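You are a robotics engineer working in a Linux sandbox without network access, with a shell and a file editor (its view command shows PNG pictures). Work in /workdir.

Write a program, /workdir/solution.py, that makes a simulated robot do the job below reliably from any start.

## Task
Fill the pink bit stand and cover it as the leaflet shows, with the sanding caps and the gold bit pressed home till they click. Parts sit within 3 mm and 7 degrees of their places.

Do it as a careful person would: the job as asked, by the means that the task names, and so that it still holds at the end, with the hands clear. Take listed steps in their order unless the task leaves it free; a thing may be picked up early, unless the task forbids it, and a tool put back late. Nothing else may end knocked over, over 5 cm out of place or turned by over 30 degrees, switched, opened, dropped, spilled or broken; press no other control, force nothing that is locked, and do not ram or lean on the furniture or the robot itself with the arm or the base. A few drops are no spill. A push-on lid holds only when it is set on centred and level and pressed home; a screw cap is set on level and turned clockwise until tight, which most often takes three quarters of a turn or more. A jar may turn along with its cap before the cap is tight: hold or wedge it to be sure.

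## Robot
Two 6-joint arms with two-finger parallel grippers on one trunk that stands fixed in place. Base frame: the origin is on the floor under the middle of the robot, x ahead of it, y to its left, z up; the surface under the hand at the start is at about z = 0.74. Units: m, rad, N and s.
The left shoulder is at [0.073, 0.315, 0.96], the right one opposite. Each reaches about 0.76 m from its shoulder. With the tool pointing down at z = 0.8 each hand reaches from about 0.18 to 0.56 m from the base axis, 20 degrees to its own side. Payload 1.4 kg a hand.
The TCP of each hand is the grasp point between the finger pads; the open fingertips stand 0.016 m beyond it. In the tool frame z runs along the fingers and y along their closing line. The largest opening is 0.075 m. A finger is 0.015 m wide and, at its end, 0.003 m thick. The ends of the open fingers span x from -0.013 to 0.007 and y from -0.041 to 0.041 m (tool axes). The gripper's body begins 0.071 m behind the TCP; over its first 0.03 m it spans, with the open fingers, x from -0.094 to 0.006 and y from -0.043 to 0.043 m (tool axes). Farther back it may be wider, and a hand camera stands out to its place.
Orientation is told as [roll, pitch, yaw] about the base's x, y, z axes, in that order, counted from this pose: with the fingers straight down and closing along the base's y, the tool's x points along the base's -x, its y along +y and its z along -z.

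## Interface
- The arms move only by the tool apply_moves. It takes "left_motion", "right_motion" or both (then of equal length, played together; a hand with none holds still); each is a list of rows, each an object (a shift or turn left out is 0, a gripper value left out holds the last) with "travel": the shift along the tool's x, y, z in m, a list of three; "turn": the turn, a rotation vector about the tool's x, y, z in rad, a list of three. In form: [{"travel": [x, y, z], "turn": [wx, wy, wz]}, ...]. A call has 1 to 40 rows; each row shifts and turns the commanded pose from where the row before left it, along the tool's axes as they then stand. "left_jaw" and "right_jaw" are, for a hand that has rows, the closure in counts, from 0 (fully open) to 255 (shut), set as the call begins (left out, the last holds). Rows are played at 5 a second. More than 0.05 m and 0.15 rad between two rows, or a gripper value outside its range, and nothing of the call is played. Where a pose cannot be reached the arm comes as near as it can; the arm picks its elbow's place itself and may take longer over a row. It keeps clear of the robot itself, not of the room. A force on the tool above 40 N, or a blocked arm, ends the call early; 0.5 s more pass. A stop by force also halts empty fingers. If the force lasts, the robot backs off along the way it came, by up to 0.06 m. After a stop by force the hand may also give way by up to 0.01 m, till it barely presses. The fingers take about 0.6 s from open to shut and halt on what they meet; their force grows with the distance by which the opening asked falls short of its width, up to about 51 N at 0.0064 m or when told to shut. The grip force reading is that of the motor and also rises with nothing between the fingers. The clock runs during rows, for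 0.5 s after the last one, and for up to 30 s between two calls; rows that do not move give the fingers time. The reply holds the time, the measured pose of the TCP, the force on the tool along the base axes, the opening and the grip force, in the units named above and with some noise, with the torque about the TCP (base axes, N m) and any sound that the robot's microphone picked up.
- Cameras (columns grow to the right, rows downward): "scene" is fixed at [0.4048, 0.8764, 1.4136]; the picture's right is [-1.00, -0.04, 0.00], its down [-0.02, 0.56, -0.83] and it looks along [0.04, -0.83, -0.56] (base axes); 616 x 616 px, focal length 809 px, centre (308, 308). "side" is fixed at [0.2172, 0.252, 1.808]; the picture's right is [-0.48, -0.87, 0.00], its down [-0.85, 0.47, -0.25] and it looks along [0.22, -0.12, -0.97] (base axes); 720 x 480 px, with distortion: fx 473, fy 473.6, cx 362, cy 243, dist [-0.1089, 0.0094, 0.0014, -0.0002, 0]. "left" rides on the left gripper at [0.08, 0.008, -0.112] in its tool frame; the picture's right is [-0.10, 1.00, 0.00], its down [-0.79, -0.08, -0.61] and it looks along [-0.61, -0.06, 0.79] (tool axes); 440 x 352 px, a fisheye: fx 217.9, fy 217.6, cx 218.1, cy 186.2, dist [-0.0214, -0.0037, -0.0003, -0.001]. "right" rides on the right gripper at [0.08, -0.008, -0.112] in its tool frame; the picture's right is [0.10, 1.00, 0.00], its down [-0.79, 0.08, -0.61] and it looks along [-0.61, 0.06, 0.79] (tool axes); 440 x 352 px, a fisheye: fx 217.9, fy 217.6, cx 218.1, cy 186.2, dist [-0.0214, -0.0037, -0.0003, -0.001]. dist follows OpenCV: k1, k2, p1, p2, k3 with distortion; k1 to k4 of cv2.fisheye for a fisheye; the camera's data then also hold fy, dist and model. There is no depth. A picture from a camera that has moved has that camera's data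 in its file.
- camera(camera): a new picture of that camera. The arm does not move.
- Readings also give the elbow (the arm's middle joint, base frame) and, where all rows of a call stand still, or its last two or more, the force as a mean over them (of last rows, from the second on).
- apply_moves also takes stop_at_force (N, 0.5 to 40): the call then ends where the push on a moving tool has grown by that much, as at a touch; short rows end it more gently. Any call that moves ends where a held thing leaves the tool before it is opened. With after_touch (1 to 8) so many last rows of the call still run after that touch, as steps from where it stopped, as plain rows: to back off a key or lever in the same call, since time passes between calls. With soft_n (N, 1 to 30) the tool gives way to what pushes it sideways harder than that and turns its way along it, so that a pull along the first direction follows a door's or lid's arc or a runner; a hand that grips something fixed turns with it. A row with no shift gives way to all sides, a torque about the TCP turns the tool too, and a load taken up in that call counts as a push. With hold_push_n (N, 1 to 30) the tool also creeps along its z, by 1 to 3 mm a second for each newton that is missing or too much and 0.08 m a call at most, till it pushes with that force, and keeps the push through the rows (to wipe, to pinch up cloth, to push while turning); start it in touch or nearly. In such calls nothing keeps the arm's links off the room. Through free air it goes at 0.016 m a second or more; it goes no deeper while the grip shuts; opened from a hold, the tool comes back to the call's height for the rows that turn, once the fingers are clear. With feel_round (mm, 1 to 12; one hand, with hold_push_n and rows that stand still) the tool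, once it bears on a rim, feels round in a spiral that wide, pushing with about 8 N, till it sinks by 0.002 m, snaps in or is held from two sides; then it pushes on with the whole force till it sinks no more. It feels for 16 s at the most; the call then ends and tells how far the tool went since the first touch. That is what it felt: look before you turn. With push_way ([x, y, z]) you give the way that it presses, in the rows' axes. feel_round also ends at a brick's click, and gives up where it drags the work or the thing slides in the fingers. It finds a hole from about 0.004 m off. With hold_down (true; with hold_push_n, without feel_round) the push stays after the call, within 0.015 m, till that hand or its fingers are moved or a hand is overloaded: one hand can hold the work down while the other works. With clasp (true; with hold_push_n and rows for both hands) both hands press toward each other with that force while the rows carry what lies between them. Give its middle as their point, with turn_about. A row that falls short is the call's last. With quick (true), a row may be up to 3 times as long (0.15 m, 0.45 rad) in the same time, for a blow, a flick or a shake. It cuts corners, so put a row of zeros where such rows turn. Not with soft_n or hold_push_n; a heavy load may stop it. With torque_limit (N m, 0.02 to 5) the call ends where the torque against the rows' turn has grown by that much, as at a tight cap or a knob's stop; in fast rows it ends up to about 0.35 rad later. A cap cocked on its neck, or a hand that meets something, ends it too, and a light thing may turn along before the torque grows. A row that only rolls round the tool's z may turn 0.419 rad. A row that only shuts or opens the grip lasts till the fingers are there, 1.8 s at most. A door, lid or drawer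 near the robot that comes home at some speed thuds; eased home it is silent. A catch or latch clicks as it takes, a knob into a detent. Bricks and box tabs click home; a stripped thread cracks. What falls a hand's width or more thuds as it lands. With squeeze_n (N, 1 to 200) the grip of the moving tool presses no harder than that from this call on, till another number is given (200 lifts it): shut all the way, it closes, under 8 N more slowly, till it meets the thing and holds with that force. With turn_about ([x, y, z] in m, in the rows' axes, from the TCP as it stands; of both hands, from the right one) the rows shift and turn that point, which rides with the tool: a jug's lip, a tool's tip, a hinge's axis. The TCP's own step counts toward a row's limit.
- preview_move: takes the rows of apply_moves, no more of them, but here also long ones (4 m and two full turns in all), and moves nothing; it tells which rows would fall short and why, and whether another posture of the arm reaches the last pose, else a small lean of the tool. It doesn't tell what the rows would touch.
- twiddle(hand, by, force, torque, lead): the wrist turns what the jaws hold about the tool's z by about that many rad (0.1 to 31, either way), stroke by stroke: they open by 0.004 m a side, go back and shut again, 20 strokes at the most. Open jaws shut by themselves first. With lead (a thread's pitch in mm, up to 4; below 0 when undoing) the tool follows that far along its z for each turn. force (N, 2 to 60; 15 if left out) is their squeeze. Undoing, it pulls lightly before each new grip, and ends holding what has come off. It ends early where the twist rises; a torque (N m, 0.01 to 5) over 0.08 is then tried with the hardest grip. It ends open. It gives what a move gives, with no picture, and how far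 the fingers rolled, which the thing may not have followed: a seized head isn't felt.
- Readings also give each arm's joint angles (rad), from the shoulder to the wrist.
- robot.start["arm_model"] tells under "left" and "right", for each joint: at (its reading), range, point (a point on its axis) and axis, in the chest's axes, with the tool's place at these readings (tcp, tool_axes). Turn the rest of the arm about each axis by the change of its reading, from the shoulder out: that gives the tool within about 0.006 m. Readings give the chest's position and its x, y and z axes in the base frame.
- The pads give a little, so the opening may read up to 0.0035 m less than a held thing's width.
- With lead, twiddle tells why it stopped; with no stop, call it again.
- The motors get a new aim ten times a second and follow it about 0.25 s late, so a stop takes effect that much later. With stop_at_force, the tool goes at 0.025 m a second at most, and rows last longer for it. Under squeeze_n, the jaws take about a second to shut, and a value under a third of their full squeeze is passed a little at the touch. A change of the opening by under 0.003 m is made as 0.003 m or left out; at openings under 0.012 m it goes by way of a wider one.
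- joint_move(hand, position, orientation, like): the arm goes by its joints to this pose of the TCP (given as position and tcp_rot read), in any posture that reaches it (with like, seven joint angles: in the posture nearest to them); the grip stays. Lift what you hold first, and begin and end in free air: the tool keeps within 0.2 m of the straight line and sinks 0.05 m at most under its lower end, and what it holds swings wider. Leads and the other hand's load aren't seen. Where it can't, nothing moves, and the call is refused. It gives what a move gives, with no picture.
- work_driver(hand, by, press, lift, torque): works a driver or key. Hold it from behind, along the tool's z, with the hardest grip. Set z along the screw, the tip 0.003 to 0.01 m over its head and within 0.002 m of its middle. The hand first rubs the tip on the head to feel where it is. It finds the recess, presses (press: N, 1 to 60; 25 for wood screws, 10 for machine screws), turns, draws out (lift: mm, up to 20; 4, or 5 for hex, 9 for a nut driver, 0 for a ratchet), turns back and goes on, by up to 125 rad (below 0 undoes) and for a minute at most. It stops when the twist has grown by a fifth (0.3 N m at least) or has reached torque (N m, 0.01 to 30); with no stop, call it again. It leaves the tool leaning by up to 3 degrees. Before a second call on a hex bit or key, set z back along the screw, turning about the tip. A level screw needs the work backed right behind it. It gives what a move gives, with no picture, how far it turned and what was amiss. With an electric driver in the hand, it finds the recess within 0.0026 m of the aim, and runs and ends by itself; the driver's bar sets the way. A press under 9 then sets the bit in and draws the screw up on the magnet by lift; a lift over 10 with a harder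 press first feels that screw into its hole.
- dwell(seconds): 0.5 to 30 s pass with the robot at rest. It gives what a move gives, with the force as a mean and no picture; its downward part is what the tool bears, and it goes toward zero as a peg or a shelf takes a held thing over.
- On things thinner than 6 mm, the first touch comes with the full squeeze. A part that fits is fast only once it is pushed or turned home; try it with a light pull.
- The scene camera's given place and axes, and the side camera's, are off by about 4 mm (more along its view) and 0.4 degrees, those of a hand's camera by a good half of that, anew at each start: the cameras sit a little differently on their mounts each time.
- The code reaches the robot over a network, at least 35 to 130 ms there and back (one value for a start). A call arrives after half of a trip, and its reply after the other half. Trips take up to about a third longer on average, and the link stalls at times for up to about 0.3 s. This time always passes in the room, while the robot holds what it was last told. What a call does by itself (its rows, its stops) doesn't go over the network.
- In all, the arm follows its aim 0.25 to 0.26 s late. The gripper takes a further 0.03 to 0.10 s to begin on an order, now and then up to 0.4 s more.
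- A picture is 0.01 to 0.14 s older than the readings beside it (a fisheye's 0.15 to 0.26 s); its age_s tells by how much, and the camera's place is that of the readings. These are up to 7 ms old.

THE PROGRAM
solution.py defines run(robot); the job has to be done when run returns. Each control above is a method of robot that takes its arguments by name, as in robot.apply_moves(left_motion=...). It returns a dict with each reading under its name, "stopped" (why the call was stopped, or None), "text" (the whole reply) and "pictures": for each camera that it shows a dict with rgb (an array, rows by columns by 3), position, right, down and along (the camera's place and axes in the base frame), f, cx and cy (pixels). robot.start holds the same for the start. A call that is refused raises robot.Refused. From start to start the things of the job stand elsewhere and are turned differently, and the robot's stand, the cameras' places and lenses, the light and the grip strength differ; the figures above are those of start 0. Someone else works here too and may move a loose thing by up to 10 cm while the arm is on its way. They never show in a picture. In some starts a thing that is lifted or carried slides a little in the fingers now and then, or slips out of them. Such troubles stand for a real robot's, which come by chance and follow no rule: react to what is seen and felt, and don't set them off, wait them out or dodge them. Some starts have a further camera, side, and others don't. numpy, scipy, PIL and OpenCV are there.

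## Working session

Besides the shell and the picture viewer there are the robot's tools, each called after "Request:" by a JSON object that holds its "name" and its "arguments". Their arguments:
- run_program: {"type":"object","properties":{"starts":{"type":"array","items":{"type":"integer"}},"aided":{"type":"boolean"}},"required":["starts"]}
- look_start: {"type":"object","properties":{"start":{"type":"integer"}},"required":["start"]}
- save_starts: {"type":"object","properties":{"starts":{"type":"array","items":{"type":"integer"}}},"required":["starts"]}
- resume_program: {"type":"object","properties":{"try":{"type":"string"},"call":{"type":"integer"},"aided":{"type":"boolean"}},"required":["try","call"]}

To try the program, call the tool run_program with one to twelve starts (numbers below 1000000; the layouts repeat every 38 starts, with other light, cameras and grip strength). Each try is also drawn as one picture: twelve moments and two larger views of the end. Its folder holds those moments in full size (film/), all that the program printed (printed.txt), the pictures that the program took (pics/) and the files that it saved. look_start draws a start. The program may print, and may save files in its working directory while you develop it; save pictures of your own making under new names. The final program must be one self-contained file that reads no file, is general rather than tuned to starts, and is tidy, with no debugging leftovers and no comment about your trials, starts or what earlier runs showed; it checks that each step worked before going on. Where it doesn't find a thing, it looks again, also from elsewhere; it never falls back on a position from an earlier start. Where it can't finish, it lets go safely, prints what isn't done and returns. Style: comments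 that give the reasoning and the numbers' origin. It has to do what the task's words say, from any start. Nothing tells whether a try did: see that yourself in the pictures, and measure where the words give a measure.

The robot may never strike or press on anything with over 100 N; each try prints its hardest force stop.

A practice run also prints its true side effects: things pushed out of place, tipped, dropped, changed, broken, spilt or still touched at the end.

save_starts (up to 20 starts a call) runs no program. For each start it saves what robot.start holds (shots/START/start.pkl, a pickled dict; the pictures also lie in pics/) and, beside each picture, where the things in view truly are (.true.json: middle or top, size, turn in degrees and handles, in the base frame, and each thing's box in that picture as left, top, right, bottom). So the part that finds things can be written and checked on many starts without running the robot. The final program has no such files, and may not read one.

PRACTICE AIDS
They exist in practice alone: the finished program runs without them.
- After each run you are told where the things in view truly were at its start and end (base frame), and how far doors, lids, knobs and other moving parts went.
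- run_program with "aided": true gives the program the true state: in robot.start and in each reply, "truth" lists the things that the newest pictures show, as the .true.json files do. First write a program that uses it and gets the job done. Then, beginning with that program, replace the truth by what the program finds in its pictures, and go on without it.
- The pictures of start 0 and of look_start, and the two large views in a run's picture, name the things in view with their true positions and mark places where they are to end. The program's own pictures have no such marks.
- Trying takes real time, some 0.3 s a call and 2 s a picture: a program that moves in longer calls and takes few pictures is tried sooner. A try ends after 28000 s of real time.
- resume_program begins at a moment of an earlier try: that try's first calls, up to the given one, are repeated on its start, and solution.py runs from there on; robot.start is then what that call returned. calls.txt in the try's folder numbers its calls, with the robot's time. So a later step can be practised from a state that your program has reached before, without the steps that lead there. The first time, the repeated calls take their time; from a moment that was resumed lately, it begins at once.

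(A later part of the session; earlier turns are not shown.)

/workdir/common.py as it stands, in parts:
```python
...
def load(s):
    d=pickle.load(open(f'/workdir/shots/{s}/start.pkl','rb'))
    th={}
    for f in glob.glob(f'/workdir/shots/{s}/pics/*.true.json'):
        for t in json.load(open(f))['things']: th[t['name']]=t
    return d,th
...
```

```bash
cd /workdir && ls -la && wc -l src/* && cat src/a_base.py
```

```text
total 122548
drwxr-xr-x  9 agent agent     4096 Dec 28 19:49 .
drwxr-xr-x 22 root  root      4096 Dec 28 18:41 ..
drwxr-xr-x  2 agent agent     4096 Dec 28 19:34 __pycache__
-rw-r--r--  1 agent agent     4396 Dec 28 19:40 cal1.py
-rw-r--r--  1 agent agent     1165 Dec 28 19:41 cal2.py
-rw-r--r--  1 agent agent     2046 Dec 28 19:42 cal3.py
-rw-r--r--  1 agent agent      996 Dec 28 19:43 cal4.py
-rw-r--r--  1 agent agent      433 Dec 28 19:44 cal5.py
-rw-r--r--  1 agent agent     2396 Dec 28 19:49 cal6.py
-rw-r--r--  1 agent agent   188703 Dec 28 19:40 cal_0.pkl
-rw-r--r--  1 agent agent   189613 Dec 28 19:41 cal_38.pkl
-rw-r--r--  1 agent agent   187057 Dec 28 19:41 cal_76.pkl
-rw-r--r--  1 agent agent   503606 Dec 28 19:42 cal_all.pkl
-rw-r--r--  1 agent agent 89426240 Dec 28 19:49 cal_e.pkl
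-rw-r--r--  1 agent agent     1114 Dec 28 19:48 colors0.py
-rw-r--r--  1 agent agent     1209 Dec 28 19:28 common.py
-rw-r--r--  1 agent agent     1977 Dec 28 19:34 dev.py
-rw-r--r--  1 agent agent     1783 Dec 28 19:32 kin.py
-rw-r--r--  1 agent agent      623 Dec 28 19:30 mont.py
-rw-r--r--  1 agent agent      455 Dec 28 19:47 mos.py
-rw-r--r--  1 agent agent     1325 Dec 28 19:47 mos2.py
drwxr-xr-x  2 agent agent     4096 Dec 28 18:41 pics
drwxr-xr-x  9 agent agent     4096 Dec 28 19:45 runs
drwxr-xr-x 40 agent agent     4096 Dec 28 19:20 shots
-rw-r--r--  1 agent agent      450 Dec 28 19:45 solution.py
drwxr-xr-x  2 agent agent     4096 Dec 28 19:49 src
drwxr-xr-x  3 agent agent     4096 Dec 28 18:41 start0
drwxr-xr-x  2 agent agent     4096 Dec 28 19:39 view
-rw-r--r--  1 agent agent 34884132 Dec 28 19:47 views_left.pkl
  227 src/a_base.py
  179 src/c_marks.py
  406 total
import cv2
import numpy as np

MM = 0.001
DEG = np.pi / 180
TABLE = 0.74                       # height of the table top; the world frame is tied to it
EX, EY, UP = np.eye(3)
HANDS = ("left", "right")
OTHER = {"left": "right", "right": "left"}
DOWN_POSE = np.diag([-1.0, 1.0, -1.0])   # tool axes when roll, pitch and yaw read zero


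# ---------------------------------------------------------------- geometry

def unit(v):
    v = np.asarray(v, float)
    return v / np.maximum(np.linalg.norm(v, axis=-1, keepdims=True), 1e-12)


def norm(v):
    return np.linalg.norm(v, axis=-1)


def cross(a, b):
    """np.cross without its overhead, which dominates on arrays as small as these."""
    a, b = np.asarray(a, float), np.asarray(b, float)
    return a[..., [1, 2, 0]] * b[..., [2, 0, 1]] - a[..., [2, 0, 1]] * b[..., [1, 2, 0]]


def rot(v):
    return cv2.Rodrigues(np.array(v, float))[0]


def rotvec(R):
    v = 0.5 * np.array([R[2, 1] - R[1, 2], R[0, 2] - R[2, 0], R[1, 0] - R[0, 1]])
    s, c = np.sqrt(v @ v), 0.5 * (R[0, 0] + R[1, 1] + R[2, 2] - 1)
    if c < -0.99:
        return cv2.Rodrigues(np.ascontiguousarray(R))[0].ravel()
    return v * (np.arctan2(s, c) / s) if s > 1e-12 else v


def angle(a, b):
    return np.arctan2(norm(cross(a, b)), np.sum(np.multiply(a, b), -1))


def turn_onto(a, b):
    """The least rotation that takes direction a to direction b."""
    return rot(unit(cross(a, b)) * angle(a, b))


def across(axis):
    """Two unit vectors square to an axis and to each other."""
    u = unit(cross(axis, EX if abs(axis[0]) < 0.8 else EY))
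    return u, cross(axis, u)


def frame(R=None, p=(0, 0, 0)):
    M = np.eye(4)
    if R is not None:
        M[:3, :3] = R
    M[:3, 3] = p
    return M


def flat_frame(x, y, yaw):
    """Frame of a thing that stands on the table."""
    return frame(rot(UP * yaw), (x, y, TABLE))


def inverse(M):
    return frame(M[:3, :3].T, -M[:3, :3].T @ M[:3, 3])


def carry(M, points):
    return np.asarray(points, float) @ M[:3, :3].T + M[:3, 3]


def shifted(M, d):
    return frame(M[:3, :3], M[:3, 3] + d)


def nudge(v):
    """Small motion from six numbers: shift, then rotation vector."""
    return frame(rot(v[3:]), v[:3])


def blend(A, B, t):
    turn = rotvec(A[:3, :3].T @ B[:3, :3])
    return frame(A[:3, :3] @ rot(turn * t), A[:3, 3] + (B[:3, 3] - A[:3, 3]) * t)


def gap(A, B):
    """Distance and angle between two poses."""
    return norm(A[:3, 3] - B[:3, 3]), norm(rotvec(A[:3, :3].T @ B[:3, :3]))


def circle(n):
    a = (np.arange(n) + 0.5) * 2 * np.pi / n
    return np.stack([np.cos(a), np.sin(a), 0 * a], 1)


def grid(xs, ys, z):
    return np.stack(np.broadcast_arrays(np.asarray(xs)[:, None], np.asarray(ys)[None, :], z), -1)


class Box:
    """A box given by two corners in a frame of its own."""

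    def __init__(self, low, high, M=None):
        self.low, self.high = np.array(low, float), np.array(high, float)
        self.M = np.eye(4) if M is None else M

    def at(self, M):
        return Box(self.low, self.high, M @ self.M)

    def local(self, points):
        return (points - self.M[:3, 3]) @ self.M[:3, :3]

    def corners(self):
        pick = np.array([[i, j, k] for i in (0, 1) for j in (0, 1) for k in (0, 1)])
        return carry(self.M, np.where(pick, self.high, self.low))

    def distance(self, points):
        """Signed distance, negative inside."""
        p = self.local(points)
        d = np.maximum(self.low - p, p - self.high)
        return norm(np.maximum(d, 0)) + np.minimum(d.max(-1), 0)

    def entry(self, eye, points):
        """Where the sight lines to the points enter the box (1 = at the point), inf if never."""
        o = self.local(eye)
        d = self.local(points) - o
        d = np.where(np.abs(d) < 1e-9, 1e-9, d)
        a, b = (self.low - o) / d, (self.high - o) / d
        near, far = np.minimum(a, b).max(-1), np.maximum(a, b).min(-1)
        return np.where((near < far) & (far > 0), near, np.inf)


# ---------------------------------------------------------------- pictures

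WOOD = np.array([165.0, 135.0, 102.0])   # every picture is balanced to show the table like this


class View:
    """One picture with its lens, its corrected pose and the pixels that show the room."""

    def __init__(self, camera, picture):
        self.camera = camera
        self.raw = picture["rgb"]
        self.rgb = self.raw.astype(np.float32)
        self.focal = np.array([picture["f"], picture.get("fy", picture["f"])], float)
        self.centre = np.array([picture["cx"], picture["cy"]], float)
        self.model, self.dist = picture.get("model"), picture.get("dist")
        axes = np.array([picture["right"], picture["down"], picture["along"]], float).T
        u, _, vt = np.linalg.svd(axes)
        self.told = frame(u @ vt, picture["position"])
        self.pose = self.told
        self.free = np.ones(self.raw.shape[:2], np.uint8)
        self.hand = None                   # pose of the hand that carries the camera

    @property
    def eye(self):
        return self.pose[:3, 3]

    def lens(self, c):
        """Pixels of points given in the camera's frame."""
        if self.model == "fisheye":
            r = np.maximum(np.hypot(c[..., 0], c[..., 1]), 1e-9)
            t = np.minimum(np.arctan2(r, c[..., 2]), 1.6)
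            t2, k = t * t, self.dist
            xy = c[..., :2] * (t * (1 + t2 * (k[0] + t2 * (k[1] + t2 * (k[2] + t2 * k[3])))) / r)[..., None]
        else:
            xy = c[..., :2] / np.maximum(c[..., 2:], 1e-3)
        return xy * self.focal + self.centre

    def project(self, points):
        return self.lens((points - self.eye) @ self.pose[:3, :3])

    def rays(self, uv):
        """Unit sight lines of pixels, in the world's axes."""
        xy = (np.asarray(uv, float) - self.centre) / self.focal
        if self.model != "fisheye":
            c = unit(np.concatenate([xy, np.ones_like(xy[..., :1])], -1))
        else:
            bent = np.maximum(norm(xy), 1e-9)
            t, k = bent, self.dist
            for _ in range(5):
                t2 = np.minimum(t * t, 2.5)
                t = bent / (1 + t2 * (k[0] + t2 * (k[1] + t2 * (k[2] + t2 * k[3]))))
            c = np.concatenate([xy * (np.sin(t) / bent)[..., None], np.cos(t)[..., None]], -1)
        return c @ self.pose[:3, :3].T

    def scale(self, points):
        """Pixels per metre at these points."""
        return self.focal[0] / norm(points - self.eye)

    def read(self, uv, image=None, how=cv2.INTER_LINEAR):
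        """Values of the picture (or of an image of its size) at pixel positions of any shape."""
        image = self.rgb if image is None else image
        flat = np.asarray(uv, np.float32).reshape(-1, 2)
        n, width = len(flat), min(max(len(flat), 1), 4096)      # remap takes no longer rows
        padded = np.zeros((max(-(-n // width), 1) * width, 2), np.float32)
        padded[:n] = flat
        out = cv2.remap(image, padded.reshape(-1, width, 2), None, how)
        return out.reshape((-1,) + image.shape[2:])[:n].reshape(np.shape(uv)[:-1] + image.shape[2:])

    def shows(self, uv):
        return self.read(uv, self.free, cv2.INTER_NEAREST) > 0

    def hide(self, points, margin):
        """Mark the convex hull of these points, widened by some pixels, as not showing the room."""
        c = (points - self.eye) @ self.pose[:3, :3]
        uv = self.lens(c[c[:, 2] > 0.1 * norm(c)])
        if len(uv) >= 3:
            hull = cv2.convexHull(np.round(np.clip(uv, -3000, 3000)).astype(np.int32))
            cv2.fillConvexPoly(self.free, hull, 0)
            cv2.polylines(self.free, [hull], True, 0, 2 * margin + 1)

    def balance(self, last_gain):
        """Take out colour cast and exposure, with the bare wood as the reference."""
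        uv = self.project(grid(np.arange(0.24, 0.66, 0.006), np.arange(-0.5, 0.55, 0.006), TABLE))
        c = self.read(uv[self.shows(uv)])
        wood = c[(c[:, 0] > 1.02 * c[:, 1]) & (c[:, 0] < 1.45 * c[:, 1]) & (c[:, 1] > 1.1 * c[:, 2])
                 & (c[:, 0] > 60) & (c[:, 0] < 250)]
        gain = WOOD / np.median(wood, 0) if len(wood) > 200 else last_gain
        self.rgb = self.raw.astype(np.float32) * gain.astype(np.float32)
        return gain
```

```bash
cd /workdir && cat src/c_marks.py && cat cal6.py && cat kin.py && cat dev.py && cat common.py
```

```text
from a_base import *


# ---------------------------------------------------------------- the two landmarks
# Sizes are measured from pictures, in frames on the table under the middle of each block.

STAND_TOP = 20 * MM
STAND_BOXES = [Box((-0.103, -0.042, 0), (0.152, 0.042, 0.006)),
               Box((-0.093, -0.032, 0), (0.093, 0.032, STAND_TOP))]
CUP = np.array([0.125, 0, 0.050])            # middle of the cup's rim
CUP_BOX = Box((0.110, -0.015, 0), (0.140, 0.015, 0.050))
STAND_COLOUR = np.array([120.0, 88.0, 96.0])
# The leaflet's plan: for each bit its hole (mm), and the radius and colour of the ring round it.
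RINGS = {"orange": (-75, 16, 8, (180, 96, 58)), "blue": (-45, 16, 7.8, (61, 74, 139)),
         "green": (-15, 16, 7.8, (70, 112, 73)), "yellow": (15, 16, 8, (180, 153, 73)),
         "pink": (45, 16, 8, (183, 113, 141)), "white": (75, 16, 8, (189, 178, 181)),
         "small mandrel": (-60, -16, 5.5, (102, 67, 57)), "medium mandrel": (-30, -16, 7, (102, 67, 57)),
         "large mandrel": (0, -16, 8.7, (102, 67, 57)), "purple": (30, -16, 7.8, (86, 53, 107)),
         "red": (60, -16, 7.8, (137, 50, 54))}
HOLES = {name: np.array([x * MM, y * MM, STAND_TOP]) for name, (x, y, _, _) in RINGS.items()}

TRAY_TOP = 20 * MM
LEDGE = 6 * MM
TRAY_BOXES = [Box((-0.086, -0.066, 0), (0.060, 0.066, LEDGE)),
              Box((-0.048, -0.066, 0), (0.048, 0.066, TRAY_TOP))]
TRAY_COLOUR = np.array([68.0, 77.0, 84.0])


def tint(colour, against):
    """Weights that see a colour but give zero for another one in any light or shade."""
    b = unit(against)
    return unit(colour - (colour @ b) * b)


class Edges:
    """Points on the edges of a thing: place, tangent, outward direction, and the colour weights
    under which the picture gets darker on the way out."""

    def __init__(self, point, tangent, outward, weight):
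        self.point = np.reshape(point, (-1, 3))
        self.tangent, self.outward, self.weight = (
            np.broadcast_to(a, self.point.shape) for a in (tangent, outward, weight))

    def fields(self):
        return self.point, self.tangent, self.outward, self.weight

    def only(self, keep):
        return Edges(*(a[keep] for a in self.fields()))

    def at(self, M):
        R = M[:3, :3]
        return Edges(carry(M, self.point), self.tangent @ R.T, self.outward @ R.T, self.weight)

    @staticmethod
    def join(many):
        return Edges(*(np.concatenate(a) for a in zip(*(e.fields() for e in many))))

    def in_picture(self, view):
        """Pixel positions and outward unit normals."""
        uv = view.project(self.point)
        t = unit(view.project(self.point + MM * self.tangent) - uv)
        n = np.stack([t[:, 1], -t[:, 0]], 1)
        out = view.project(self.point + MM * self.outward) - uv
        return uv, n * np.where(np.sum(n * out, 1) < 0, -1, 1)[:, None]


def ring_edges(centre, radius, weight, n=14):
    c = circle(n)
    return Edges(centre + radius * c, cross(UP, c), c, weight)


def outline(boxes, eye, weight, feet=True, step=5 * MM):
    """Edges along which boxes (in their common frame, as is the eye) stand out against the table."""
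    found = []
    for box in boxes:
        for a, b in ((0, 1), (1, 0)):
            for side, bound in ((-1, box.low), (1, box.high)):
                facing = (eye[a] - bound[a]) * side > 0
                if facing and not feet:
                    continue
                p = np.zeros((int((box.high[b] - box.low[b]) / step), 3))
                p[:, a], p[:, 2] = bound[a], box.low[2] if facing else box.high[2]
                p[:, b] = np.linspace(box.low[b] + 3 * MM, box.high[b] - 3 * MM, len(p))
                found.append(Edges(p, np.eye(3)[b], side * np.eye(3)[a], weight))
    edges = Edges.join(found)
    beside = edges.point + 1.5 * MM * edges.outward
    return edges.only(np.all([box.entry(eye, beside) == np.inf for box in boxes], 0))


def stand_edges(eye):
    rings = Edges.join([ring_edges(HOLES[name], r * MM, tint(np.array(c, float), STAND_COLOUR))
                        for name, (_, _, r, c) in RINGS.items()])
    # The polished sides mirror the table, so only top edges serve.
    rim = outline(STAND_BOXES, eye, -tint(WOOD, STAND_COLOUR), feet=False, step=8 * MM)
    edges = Edges.join([rings, rim])
    return edges.only(CUP_BOX.entry(eye, edges.point) == np.inf)


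def tray_edges(eye):
    return outline(TRAY_BOXES, eye, -tint(WOOD, TRAY_COLOUR))


def edge_strengths(view, uv, normal, weight, offsets):
    """Fall of the weighted colour, per pixel, at offsets along the normals."""
    along = np.stack([-normal[:, 1], normal[:, 0]], 1)
    step = offsets[1] - offsets[0]
    pad = int(np.ceil(2.4 / step))
    u = offsets[0] + step * np.arange(-pad, len(offsets) + pad)
    line = uv[:, None] + u[None, :, None] * normal[:, None]
    colours = sum(view.read(line + k * along[:, None]) for k in (-0.8, 0, 0.8)) / 3
    profile = np.einsum("nuc,nc->nu", colours, weight)
    x = step * np.arange(-pad, pad + 1)
    kernel = -x * np.exp(-x * x / (2 * 0.8 ** 2))
    kernel /= np.sum(-x * kernel)
    return np.lib.stride_tricks.sliding_window_view(profile, len(x), 1) @ kernel


def strongest(strength, offsets):
    """Place and height of each row's peak, and whether it lies inside the row."""
    i = strength.argmax(1)
    inside = (i > 0) & (i < len(offsets) - 1)
    i = np.clip(i, 1, len(offsets) - 2)
    a, b, c = (strength[np.arange(len(i)), i + k] for k in (-1, 0, 1))
    fine = np.clip(0.5 * (a - c) / np.minimum(a - 2 * b + c, -1e-6), -1, 1)
    return offsets[i] + fine * (offsets[1] - offsets[0]), b, inside


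def find_edges(view, edges, reach):
    """Where the edges really show, within reach pixels: (which, pixel, normal, trust)."""
    uv, normal = edges.in_picture(view)
    offsets = np.arange(-reach, reach + 0.1, 0.5)
    place, height, inside = strongest(edge_strengths(view, uv, normal, edges.weight, offsets), offsets)
    uv = uv + place[:, None] * normal
    ok = inside & (height > 1.5) & view.shows(uv + 2 * normal) & view.shows(uv - 2 * normal)
    return ok, uv[ok], normal[ok], np.minimum(height[ok] / 6, 1)


def edge_votes(view, edges, reach):
    """Mean edge strength (capped, 0 to 1) for every shift of the outline up to reach pixels."""
    if not hasattr(view, "slopes"):
        soft = cv2.GaussianBlur(view.rgb, (0, 0), 1.0)
        free = view.free[..., None].astype(np.float32) / 8
        view.slopes = np.concatenate([cv2.Sobel(soft, -1, 1, 0) * free, cv2.Sobel(soft, -1, 0, 1) * free], 2)
    pad = 2 * reach
    slopes = cv2.copyMakeBorder(view.slopes, pad, pad, pad, pad, cv2.BORDER_CONSTANT)
    uv, normal = edges.in_picture(view)
    weight = -(normal[:, :, None] * edges.weight[:, None, :]).reshape(-1, 6).astype(np.float32)
    votes = np.zeros((pad + 1, pad + 1), np.float32)
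    for (u, v), w in zip(np.round(uv).astype(int) + reach, weight):
        patch = slopes[max(v, 0):v + pad + 1, max(u, 0):u + pad + 1]
        if patch.shape[:2] == votes.shape:
            votes += np.clip(patch @ w, -2, 4)
    return votes / 4


def coarse_align(view, edges, reach, rolls):
    """Turn the view's pose until the edges lie roughly where they show. Returns the votes won."""
    start, best = view.pose, (-np.inf, None)
    for roll in rolls:
        view.pose = start @ frame(rot(UP * roll))
        votes = edge_votes(view, edges, reach)
        v, u = np.unravel_index(votes.argmax(), votes.shape)
        if votes[v, u] > best[0]:
            best = votes[v, u], view.pose, np.array([u, v]) - reach
    view.pose = best[1]
    uv = view.project(edges.point)
    seen = view.shows(uv + best[2])
    if seen.sum() >= 10:
        a, b = view.rays(uv[seen] + best[2]), view.rays(uv[seen])
        u, _, vt = np.linalg.svd(b.T @ a)
        R = u @ np.diag([1, 1, np.linalg.det(u @ vt)]) @ vt
        view.pose = frame(R @ view.pose[:3, :3], view.eye)
    return best[0]


def pixel_slopes(view, points, normal):
    """Change of the pixel along each normal when each point moves along the world's axes."""
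    uv = view.project(points)
    return np.stack([np.sum((view.project(points + 1e-4 * e) - uv) * normal, 1) / 1e-4 for e in np.eye(3)], 1)
import sys; sys.path.insert(0,'src')
from c_marks import *
import pickle
np.set_printoptions(precision=3,suppress=True,linewidth=170)
SM=flat_frame(0.443-0.0245*np.cos(-0.017),0.093+0.0245*0.017,-1*DEG); TM=flat_frame(0.490,0.240,0)
def edges(v,SM=SM,TM=TM):
    a=stand_edges(carry(inverse(SM),v.eye)); b=tray_edges(carry(inverse(TM),v.eye))
    return a,b,Edges.join([a.at(SM),b.at(TM)])
def fit(v,SM=SM,TM=TM,prior=None):
    P0=v.pose if prior is None else prior
    for reach in (8,5,3,2):
        a,b,E=edges(v,SM,TM); ok,uv,n,w=find_edges(v,E,reach); X=E.point[ok]
        for it in range(4):
            r=np.sum((uv-v.project(X))*n,1); g=pixel_slopes(v,X,n); Jm=-np.c_[g,cross(X-v.eye,g)]
            W=w/(1+(r/(reach/4))**2)/0.5**2
            d=np.r_[v.eye-P0[:3,3],rotvec(v.pose[:3,:3]@P0[:3,:3].T)]; Pi=np.diag(1/np.array([.01]*3+[.05]*3)**2)
            s=np.linalg.solve(Jm.T@(Jm*W[:,None])+Pi,Jm.T@(W*r)-Pi@d)
            v.pose=frame(rot(s[3:])@v.pose[:3,:3],v.eye+s[:3])
    r=np.sum((uv-v.project(X))*n,1)
    isS=(np.arange(len(ok))<len(a.point))[ok]
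    return dict(loc=np.vstack([a.point,b.point])[ok],out=np.vstack([a.outward,b.outward])[ok],isS=isS,uv=uv,n=n,w=w,r=r,nvis=v.shows(v.project(E.point)).sum())
def process(path,SM=SM,TM=TM,cut=18):
    L=pickle.load(open(path,'rb')); out=[]; masks={}; qp={}
    for h in HANDS:
        mx=np.median([e[2]['rgb'].max(-1) for e in L if e[0]=='cam' and e[1]==h],0)
        masks[h]=cv2.erode((mx>60).astype(np.uint8),np.ones((7,7)),borderValue=0)
    for n,e in enumerate(L[:len(L)-cut]):
        if e[0]=='move': qp[e[1]]=qp.get(e[1],[])+[e[3]]
        if e[0]=='cam' and e[1]!='scene':
            v=View(e[1],e[2]); v.free=masks[e[1]]; v.balance(np.ones(3))
            votes=coarse_align(v,edges(v,SM,TM)[2],32,np.arange(-5,5.1,1.25)*DEG)
            m=fit(v,SM,TM,prior=v.told); good=(np.abs(m['r'])<0.7).sum()
            del v.slopes; v.rgb=None
            out.append(dict(m,v=v,h=e[1],r0={k:x for k,x in e[3].items() if k not in('pictures','truth')},qc=qp[e[1]][-2:],i=n,good=good,votes=votes))
    return out
if __name__=='__main__':
    O=[]
    for s in (0,38,76):
        out=process(f'runs/006_start{s}/log.pkl')
        print(s,[(o['h'][0],int(o['good']),int(o['nvis']),round(float(np.median(np.abs(o['r']))),2)) for o in out[::2]])
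        O+=[dict(o,s=s) for o in out]
    pickle.dump(O,open('cal_e.pkl','wb'))
import numpy as np
from scipy.spatial.transform import Rotation as Rot
R0=np.diag([-1.,1,-1])
def rod(v):
    t=np.sqrt(v@v)
    if t<1e-12: return np.eye(3)
    k=v/t; K=np.array([[0,-k[2],k[1]],[k[2],0,-k[0]],[-k[1],k[0],0]])
    return np.eye(3)+np.sin(t)*K+(1-np.cos(t))*K@K
def logr(R): return Rot.from_matrix(R).as_rotvec()
def T(R,p):
    M=np.eye(4);M[:3,:3]=R;M[:3,3]=p;return M
def pose(r,h):
    return T(Rot.from_euler('xyz',r[h+'_tcp_rot']).as_matrix()@R0,r[h+'_position'])
def ori(yaw=0,pitch=0,roll=0):
    return Rot.from_euler('xyz',np.radians([roll,pitch,yaw])).as_matrix()@R0
J=[0,1,3,4,5,6]
class Kin:
    def __init__(s,start,h):
        m=start['arm_model'][h]; c=np.array(start['chest position'])
        s.q0=np.array(m['at'])[J]; s.lim=np.array(m['range'])[J]
        s.pt=np.array(m['point'])[J]+c; s.ax=np.array(m['axis'])[J]; s.ax/=np.linalg.norm(s.ax,axis=1)[:,None]
        A=np.array(m['tool_axes']).T
        s.T0=T(Rot.from_matrix(A).as_matrix(),np.array(m['tcp'])+c)
    def fk(s,q,jac=False):
        R=np.eye(3);p=np.zeros(3);A=[];P=[]
        for i in range(6):
            A.append(R@s.ax[i]);P.append(R@s.pt[i]+p)
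            Ri=rod(s.ax[i]*(q[i]-s.q0[i])); p=p+R@(s.pt[i]-Ri@s.pt[i]); R=R@Ri
        M=T(R,p)@s.T0
        if not jac: return M
        A=np.array(A);P=np.array(P)
        return M,np.vstack([np.cross(A,M[:3,3]-P).T,A.T]),P,A
    def ik(s,M,q):
        q=np.array(q,float)
        for i in range(60):
            C,Jm,_,_=s.fk(q,True)
            e=np.r_[M[:3,3]-C[:3,3],0.2*logr(M[:3,:3]@C[:3,:3].T)]
            if e@e<1e-12: break
            Jm[3:]*=0.2
            dq=np.linalg.solve(Jm.T@Jm+1e-5*np.eye(6),Jm.T@e)
            q=np.clip(q+dq*min(1,0.4/np.abs(dq).max()),s.lim[:,0],s.lim[:,1])
        return q,np.sqrt(e@e)
import sys,time,pickle
sys.path.insert(0,'/workdir')
from kin import *
np.set_printoptions(precision=4,suppress=True,linewidth=170)
BASE={'left':np.array([0.06,0.3]),'right':np.array([0.06,-0.3])}
def rad(h,p,pitch=0,spin=0,roll=0):
    p=np.array(p,float); a=np.degrees(np.arctan2(*(p[:2]-BASE[h])[::-1]))
    return T(ori(yaw=a,pitch=pitch,roll=roll)@rod(np.array([0,0,-np.radians(spin)])),p)
class Dev:
    def __init__(s,robot):
        s.robot=robot; s.r=robot.start; s.log=[]
        s.cmd={h:pose(s.r,h) for h in BASE}
        s.kin={h:Kin(pickle.load(open('/workdir/shots/0/start.pkl','rb')),h) for h in BASE}
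        s.q={h:np.array(s.r[h+'_joint angles'])[J] for h in BASE}
    def rows(s,h,Ms,**kw):
        rows=[];C=s.cmd[h]
        for M in Ms:
            rows.append({'travel':(C[:3,:3].T@(M[:3,3]-C[:3,3])).tolist(),'turn':logr(C[:3,:3].T@M[:3,:3]).tolist()}); C=M
        r=s.robot.apply_moves(**{h+'_motion':rows},**kw)
        s.cmd[h]=C; s.r=r
        s.q[h]=s.kin[h].ik(C,s.q[h])[0]
        s.log.append(('move',h,C,s.q[h].copy(),r))
        return r
    def go(s,h,M,hold=1,step=0.03,pr=True,**kw):
        C=s.cmd[h]; rv=logr(C[:3,:3].T@M[:3,:3]); d=M[:3,3]-C[:3,3]
        n=int(max(np.linalg.norm(d)/step,np.linalg.norm(rv)/0.12))+1
        Ms=[T(C[:3,:3]@rod(rv*i/n),C[:3,3]+d*i/n) for i in range(1,n+1)]
        q=s.q[h]
        for m in Ms:
            q,e=s.kin[h].ik(m,q)
            if e>1e-4: print('UNREACHABLE',h,M[:3,3],q); return None
        s.q[h]=q
        r=s.rows(h,Ms+[M]*hold,**kw)
        P=pose(r,h)
        if pr: print('go',h,M[:3,3],'err',((P[:3,3]-M[:3,3])*1e3).round(1),np.degrees(logr(P[:3,:3]@M[:3,:3].T)).round(2),r['stopped'],'F',r[h+'_contact_force'],'op',r[h+'_opening'],r[h+'_grip_force'],'t',r['time_s'])
        return r
    def cam(s,c):
        r=s.robot.camera(camera=c); s.log.append(('cam',c,r['pictures'][c],s.r,r.get('truth'))); return r['pictures'][c]
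    def save(s): pickle.dump(s.log,open('log.pkl','wb'))
import pickle, json, glob, numpy as np, cv2
def load(s):
    d=pickle.load(open(f'/workdir/shots/{s}/start.pkl','rb'))
    th={}
    for f in glob.glob(f'/workdir/shots/{s}/pics/*.true.json'):
        for t in json.load(open(f))['things']: th[t['name']]=t
    return d,th
def project(p,X):
    X=np.asarray(X,float)
    R=np.array([p['right'],p['down'],p['along']])
    c=(X-np.array(p['position']))@R.T
    m=p.get('model')
    fy=p.get('fy',p['f'])
    if m=='fisheye':
        r=np.hypot(c[...,0],c[...,1]); t=np.arctan2(r,c[...,2]); k=p['dist']
        td=t*(1+k[0]*t**2+k[1]*t**4+k[2]*t**6+k[3]*t**8); s=td/np.maximum(r,1e-9)
        x,y=c[...,0]*s,c[...,1]*s
    else:
        x,y=c[...,0]/c[...,2],c[...,1]/c[...,2]
        if m=='radial':
            k1,k2,p1,p2,k3=p['dist']; r2=x*x+y*y; g=1+k1*r2+k2*r2**2+k3*r2**3
            x,y=x*g+2*p1*x*y+p2*(r2+2*x*x), y*g+p1*(r2+2*y*y)+2*p2*x*y
    return np.stack([p['f']*x+p['cx'],fy*y+p['cy']],-1)
def ortho(p,x0,x1,y0,y1,z,res):
    xs=np.arange(x1,x0,-res); ys=np.arange(y1,y0,-res)
    X=np.stack(np.broadcast_arrays(xs[:,None],ys[None,:],z),-1)
    uv=project(p,X).astype(np.float32)
    return cv2.remap(p['rgb'],uv[...,0],uv[...,1],cv2.INTER_CUBIC)
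```

View /workdir/start0/pics/000_scene.png

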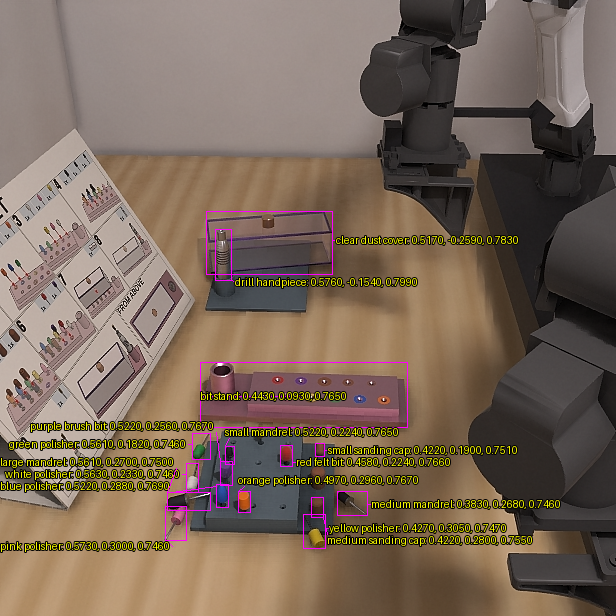

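```bash
cd /workdir && cat cal3.py && cat mont.py && ls view && ls runs/* | head -80 && python3 -c "
from common import *
d,th=load(0)
for k,v in th.items(): print(v)
"
```

```text
from cal1 import *
O,W=pickle.load(open('cal_all.pkl','rb'))
d,_=load(0); KIN={h:Kin(d,h) for h in('left','right')}
TC={h:np.linalg.inv(pose(d,h))@camT(d['pictures'][h]) for h in KIN}
for o in O:
    k=KIN[o['h']]; q=np.array(o['r'][o['h']+'_joint angles'])[J]
    o['q']=k.ik(camT(o['p'])@np.linalg.inv(TC[o['h']]),q)[0]
    o['qd']=np.sign(o['qc'][-1]-o['qc'][0])
    M,Jm,P,A=k.fk(o['q'],True)
    # gravity moments per joint: masses at elbow, wrist, hand
    pts=[(P[1]+P[2])/2,(P[2]+P[3])/2,P[4],tf(M,np.array([-0.044,0,-0.11]))]; ms=[1.2,1.0,0.9,0.7]; first=[1,2,3,5]
    o['tau']=np.array([sum(m*9.81*A[j]@np.cross(x-P[j],[0,0,-1]) for x,m,f in zip(pts,ms,first) if f>=j) for j in range(6)])
    o['good']=o['er']<0.7
def model(o,x,terms):
    q=o['q'].copy(); i=6; B=np.eye(4)
    for t in terms:
        v=x[i:i+6]; i+=6
        if t=='off': q=q+v
        if t=='tau': q=q+v*o['tau']
        if t=='dir': q=q+v*o['qd']
        if t=='sgn': q=q+v*np.tanh(o['tau']/0.05)
        if t=='gain': q=q+v*(o['q']-[0,0.7,1.2,0.9,1.57,0])
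        if t=='sin': q=q+v*np.sin(o['q'])
        if t=='cos': q=q+v*np.cos(o['q'])
        if t=='base': c=T(np.eye(3),KIN[o['h']].pt[0]); B=c@exp6(v)@np.linalg.inv(c)
    return B@KIN[o['h']].fk(q)@TC[o['h']]@exp6(x[:6])
def fit(Q,terms,show=False):
    def f(x): return np.r_[np.concatenate([(project(withT(o['p'],model(o,x,terms)),W[o['K'][o['good']]])-o['uv'][o['good']]).ravel() for o in Q]),x[:6]/0.003*.5,x[6:]/0.03*.5]
    n=6+6*len(terms)
    r=least_squares(f,np.zeros(n),x_scale=0.01,max_nfev=15); e=r.fun[:-n]
    print(Q[0]['s'],Q[0]['h'],terms,'rms px',np.sqrt((e**2).mean()).round(2))
    if show:
        for t,v in zip(['cam']+terms,r.x.reshape(-1,6)): print('    ',t,(v*1e3).round(1))
    return r.x
if __name__=='__main__':
  for s in(0,38):
    for h in KIN:
        Q=[o for o in O if o['s']==s and o['h']==h]
        for terms in(['off'],['off','base'],['off','tau'],['off','dir'],['off','sgn'],['off','gain']): fit(Q,terms)
        fit(Q,['off','base','tau','dir','sgn','gain'],True)
import sys,cv2,numpy as np
# usage: mont.py out scale cols files...
out,sc,cols=sys.argv[1],float(sys.argv[2]),int(sys.argv[3]); ims=[]
for f in sys.argv[4:]:
    im=cv2.imread(f); im=cv2.resize(im,None,fx=sc,fy=sc,interpolation=cv2.INTER_CUBIC if sc>1 else cv2.INTER_AREA)
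    cv2.putText(im,f.split('/')[-1][:-4],(5,18),0,0.6,(0,255,255),2); ims.append(im)
H=max(i.shape[0] for i in ims);W=max(i.shape[1] for i in ims)
ims=[cv2.copyMakeBorder(i,0,H-i.shape[0],0,W-i.shape[1],0) for i in ims]
while len(ims)%cols: ims.append(ims[0]*0)
cv2.imwrite(out,np.vstack([np.hstack(ims[i:i+cols]) for i in range(0,len(ims),cols)]))
a.png
all0.png
all1.png
all2.png
all3.png
all4.png
all5.png
all6.png
b.png
g.png
tr1.png
tr2.png
tr3.png
runs/002_start1:
pics

runs/004_start0:
calls.txt
film
film.png
log.pkl
pics
printed.txt
solution.py

runs/005_start0:
calls.txt
film
film.png
log.pkl
pics
printed.txt
solution.py

runs/006_start0:
calls.txt
film
film.png
log.pkl
pics
printed.txt
solution.py

runs/006_start38:
calls.txt
film
film.png
log.pkl
pics
printed.txt
solution.py

runs/006_start76:
calls.txt
film
film.png
log.pkl
pics
printed.txt
solution.py

runs/007_start0:
calls.txt
film
film.png
pics
printed.txt
solution.py
{'name': 'bit stand', 'centre': [0.443, 0.093, 0.765], 'size': [0.255, 0.084, 0.05], 'yaw': -1.0, 'tilt': 0, 'foot_top_z': [0.74, 0.79], 'box': [42, 179, 101, 262]}
{'name': 'orange polisher', 'centre': [0.497, 0.296, 0.767], 'size': [0.012, 0.012, 0.042], 'yaw': -113.0, 'tilt': 4, 'foot_top_z': [0.745, 0.788]}
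{'name': 'blue polisher', 'centre': [0.522, 0.288, 0.769], 'size': [0.012, 0.012, 0.047], 'yaw': -90.0, 'tilt': 0, 'foot_top_z': [0.746, 0.793]}
{'name': 'green polisher', 'centre': [0.561, 0.182, 0.746], 'size': [0.012, 0.012, 0.042], 'yaw': 166.0, 'tilt': 90, 'foot_top_z': [0.737, 0.754]}
{'name': 'yellow polisher', 'centre': [0.427, 0.305, 0.747], 'size': [0.012, 0.012, 0.042], 'yaw': -155.0, 'tilt': 93, 'foot_top_z': [0.74, 0.755]}
{'name': 'pink polisher', 'centre': [0.573, 0.3, 0.746], 'size': [0.012, 0.012, 0.047], 'yaw': 165.0, 'tilt': 90, 'foot_top_z': [0.737, 0.754]}
{'name': 'white polisher', 'centre': [0.563, 0.233, 0.746], 'size': [0.012, 0.012, 0.042], 'yaw': -2.0, 'tilt': 90, 'foot_top_z': [0.737, 0.754]}
{'name': 'small mandrel', 'centre': [0.522, 0.224, 0.765], 'size': [0.009, 0.009, 0.039], 'yaw': -90.0, 'tilt': 0, 'foot_top_z': [0.746, 0.785]}
{'name': 'medium mandrel', 'centre': [0.383, 0.268, 0.746], 'size': [0.012, 0.012, 0.043], 'yaw': -136.0, 'tilt': 94, 'foot_top_z': [0.737, 0.756], 'box': [113, 195, 121, 206]}
{'name': 'large mandrel', 'centre': [0.561, 0.27, 0.75], 'size': [0.015, 0.015, 0.048], 'yaw': 101.0, 'tilt': 100, 'foot_top_z': [0.738, 0.763]}
{'name': 'purple brush bit', 'centre': [0.522, 0.256, 0.767], 'size': [0.012, 0.012, 0.043], 'yaw': -90.0, 'tilt': 0, 'foot_top_z': [0.746, 0.789]}
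{'name': 'red felt bit', 'centre': [0.458, 0.224, 0.766], 'size': [0.013, 0.013, 0.041], 'yaw': -90.0, 'tilt': 0, 'foot_top_z': [0.746, 0.787]}
{'name': 'drill handpiece', 'centre': [0.576, -0.154, 0.799], 'size': [0.02, 0.02, 0.106], 'yaw': -90.0, 'tilt': 0, 'foot_top_z': [0.746, 0.852], 'box': [30, 247, 50, 274]}
{'name': 'clear dust cover', 'centre': [0.517, -0.259, 0.783], 'size': [0.194, 0.072, 0.075], 'yaw': -169.0, 'tilt': 0, 'foot_top_z': [0.746, 0.821], 'box': [-2, 211, 45, 266]}
{'name': 'small sanding cap', 'centre': [0.422, 0.19, 0.751], 'size': [0.01, 0.01, 0.015], 'yaw': 180.0, 'tilt': 90, 'foot_top_z': [0.745, 0.757]}
{'name': 'medium sanding cap', 'centre': [0.422, 0.28, 0.755], 'size': [0.013, 0.013, 0.019], 'yaw': -90.0, 'tilt': 0, 'foot_top_z': [0.746, 0.765]}
```

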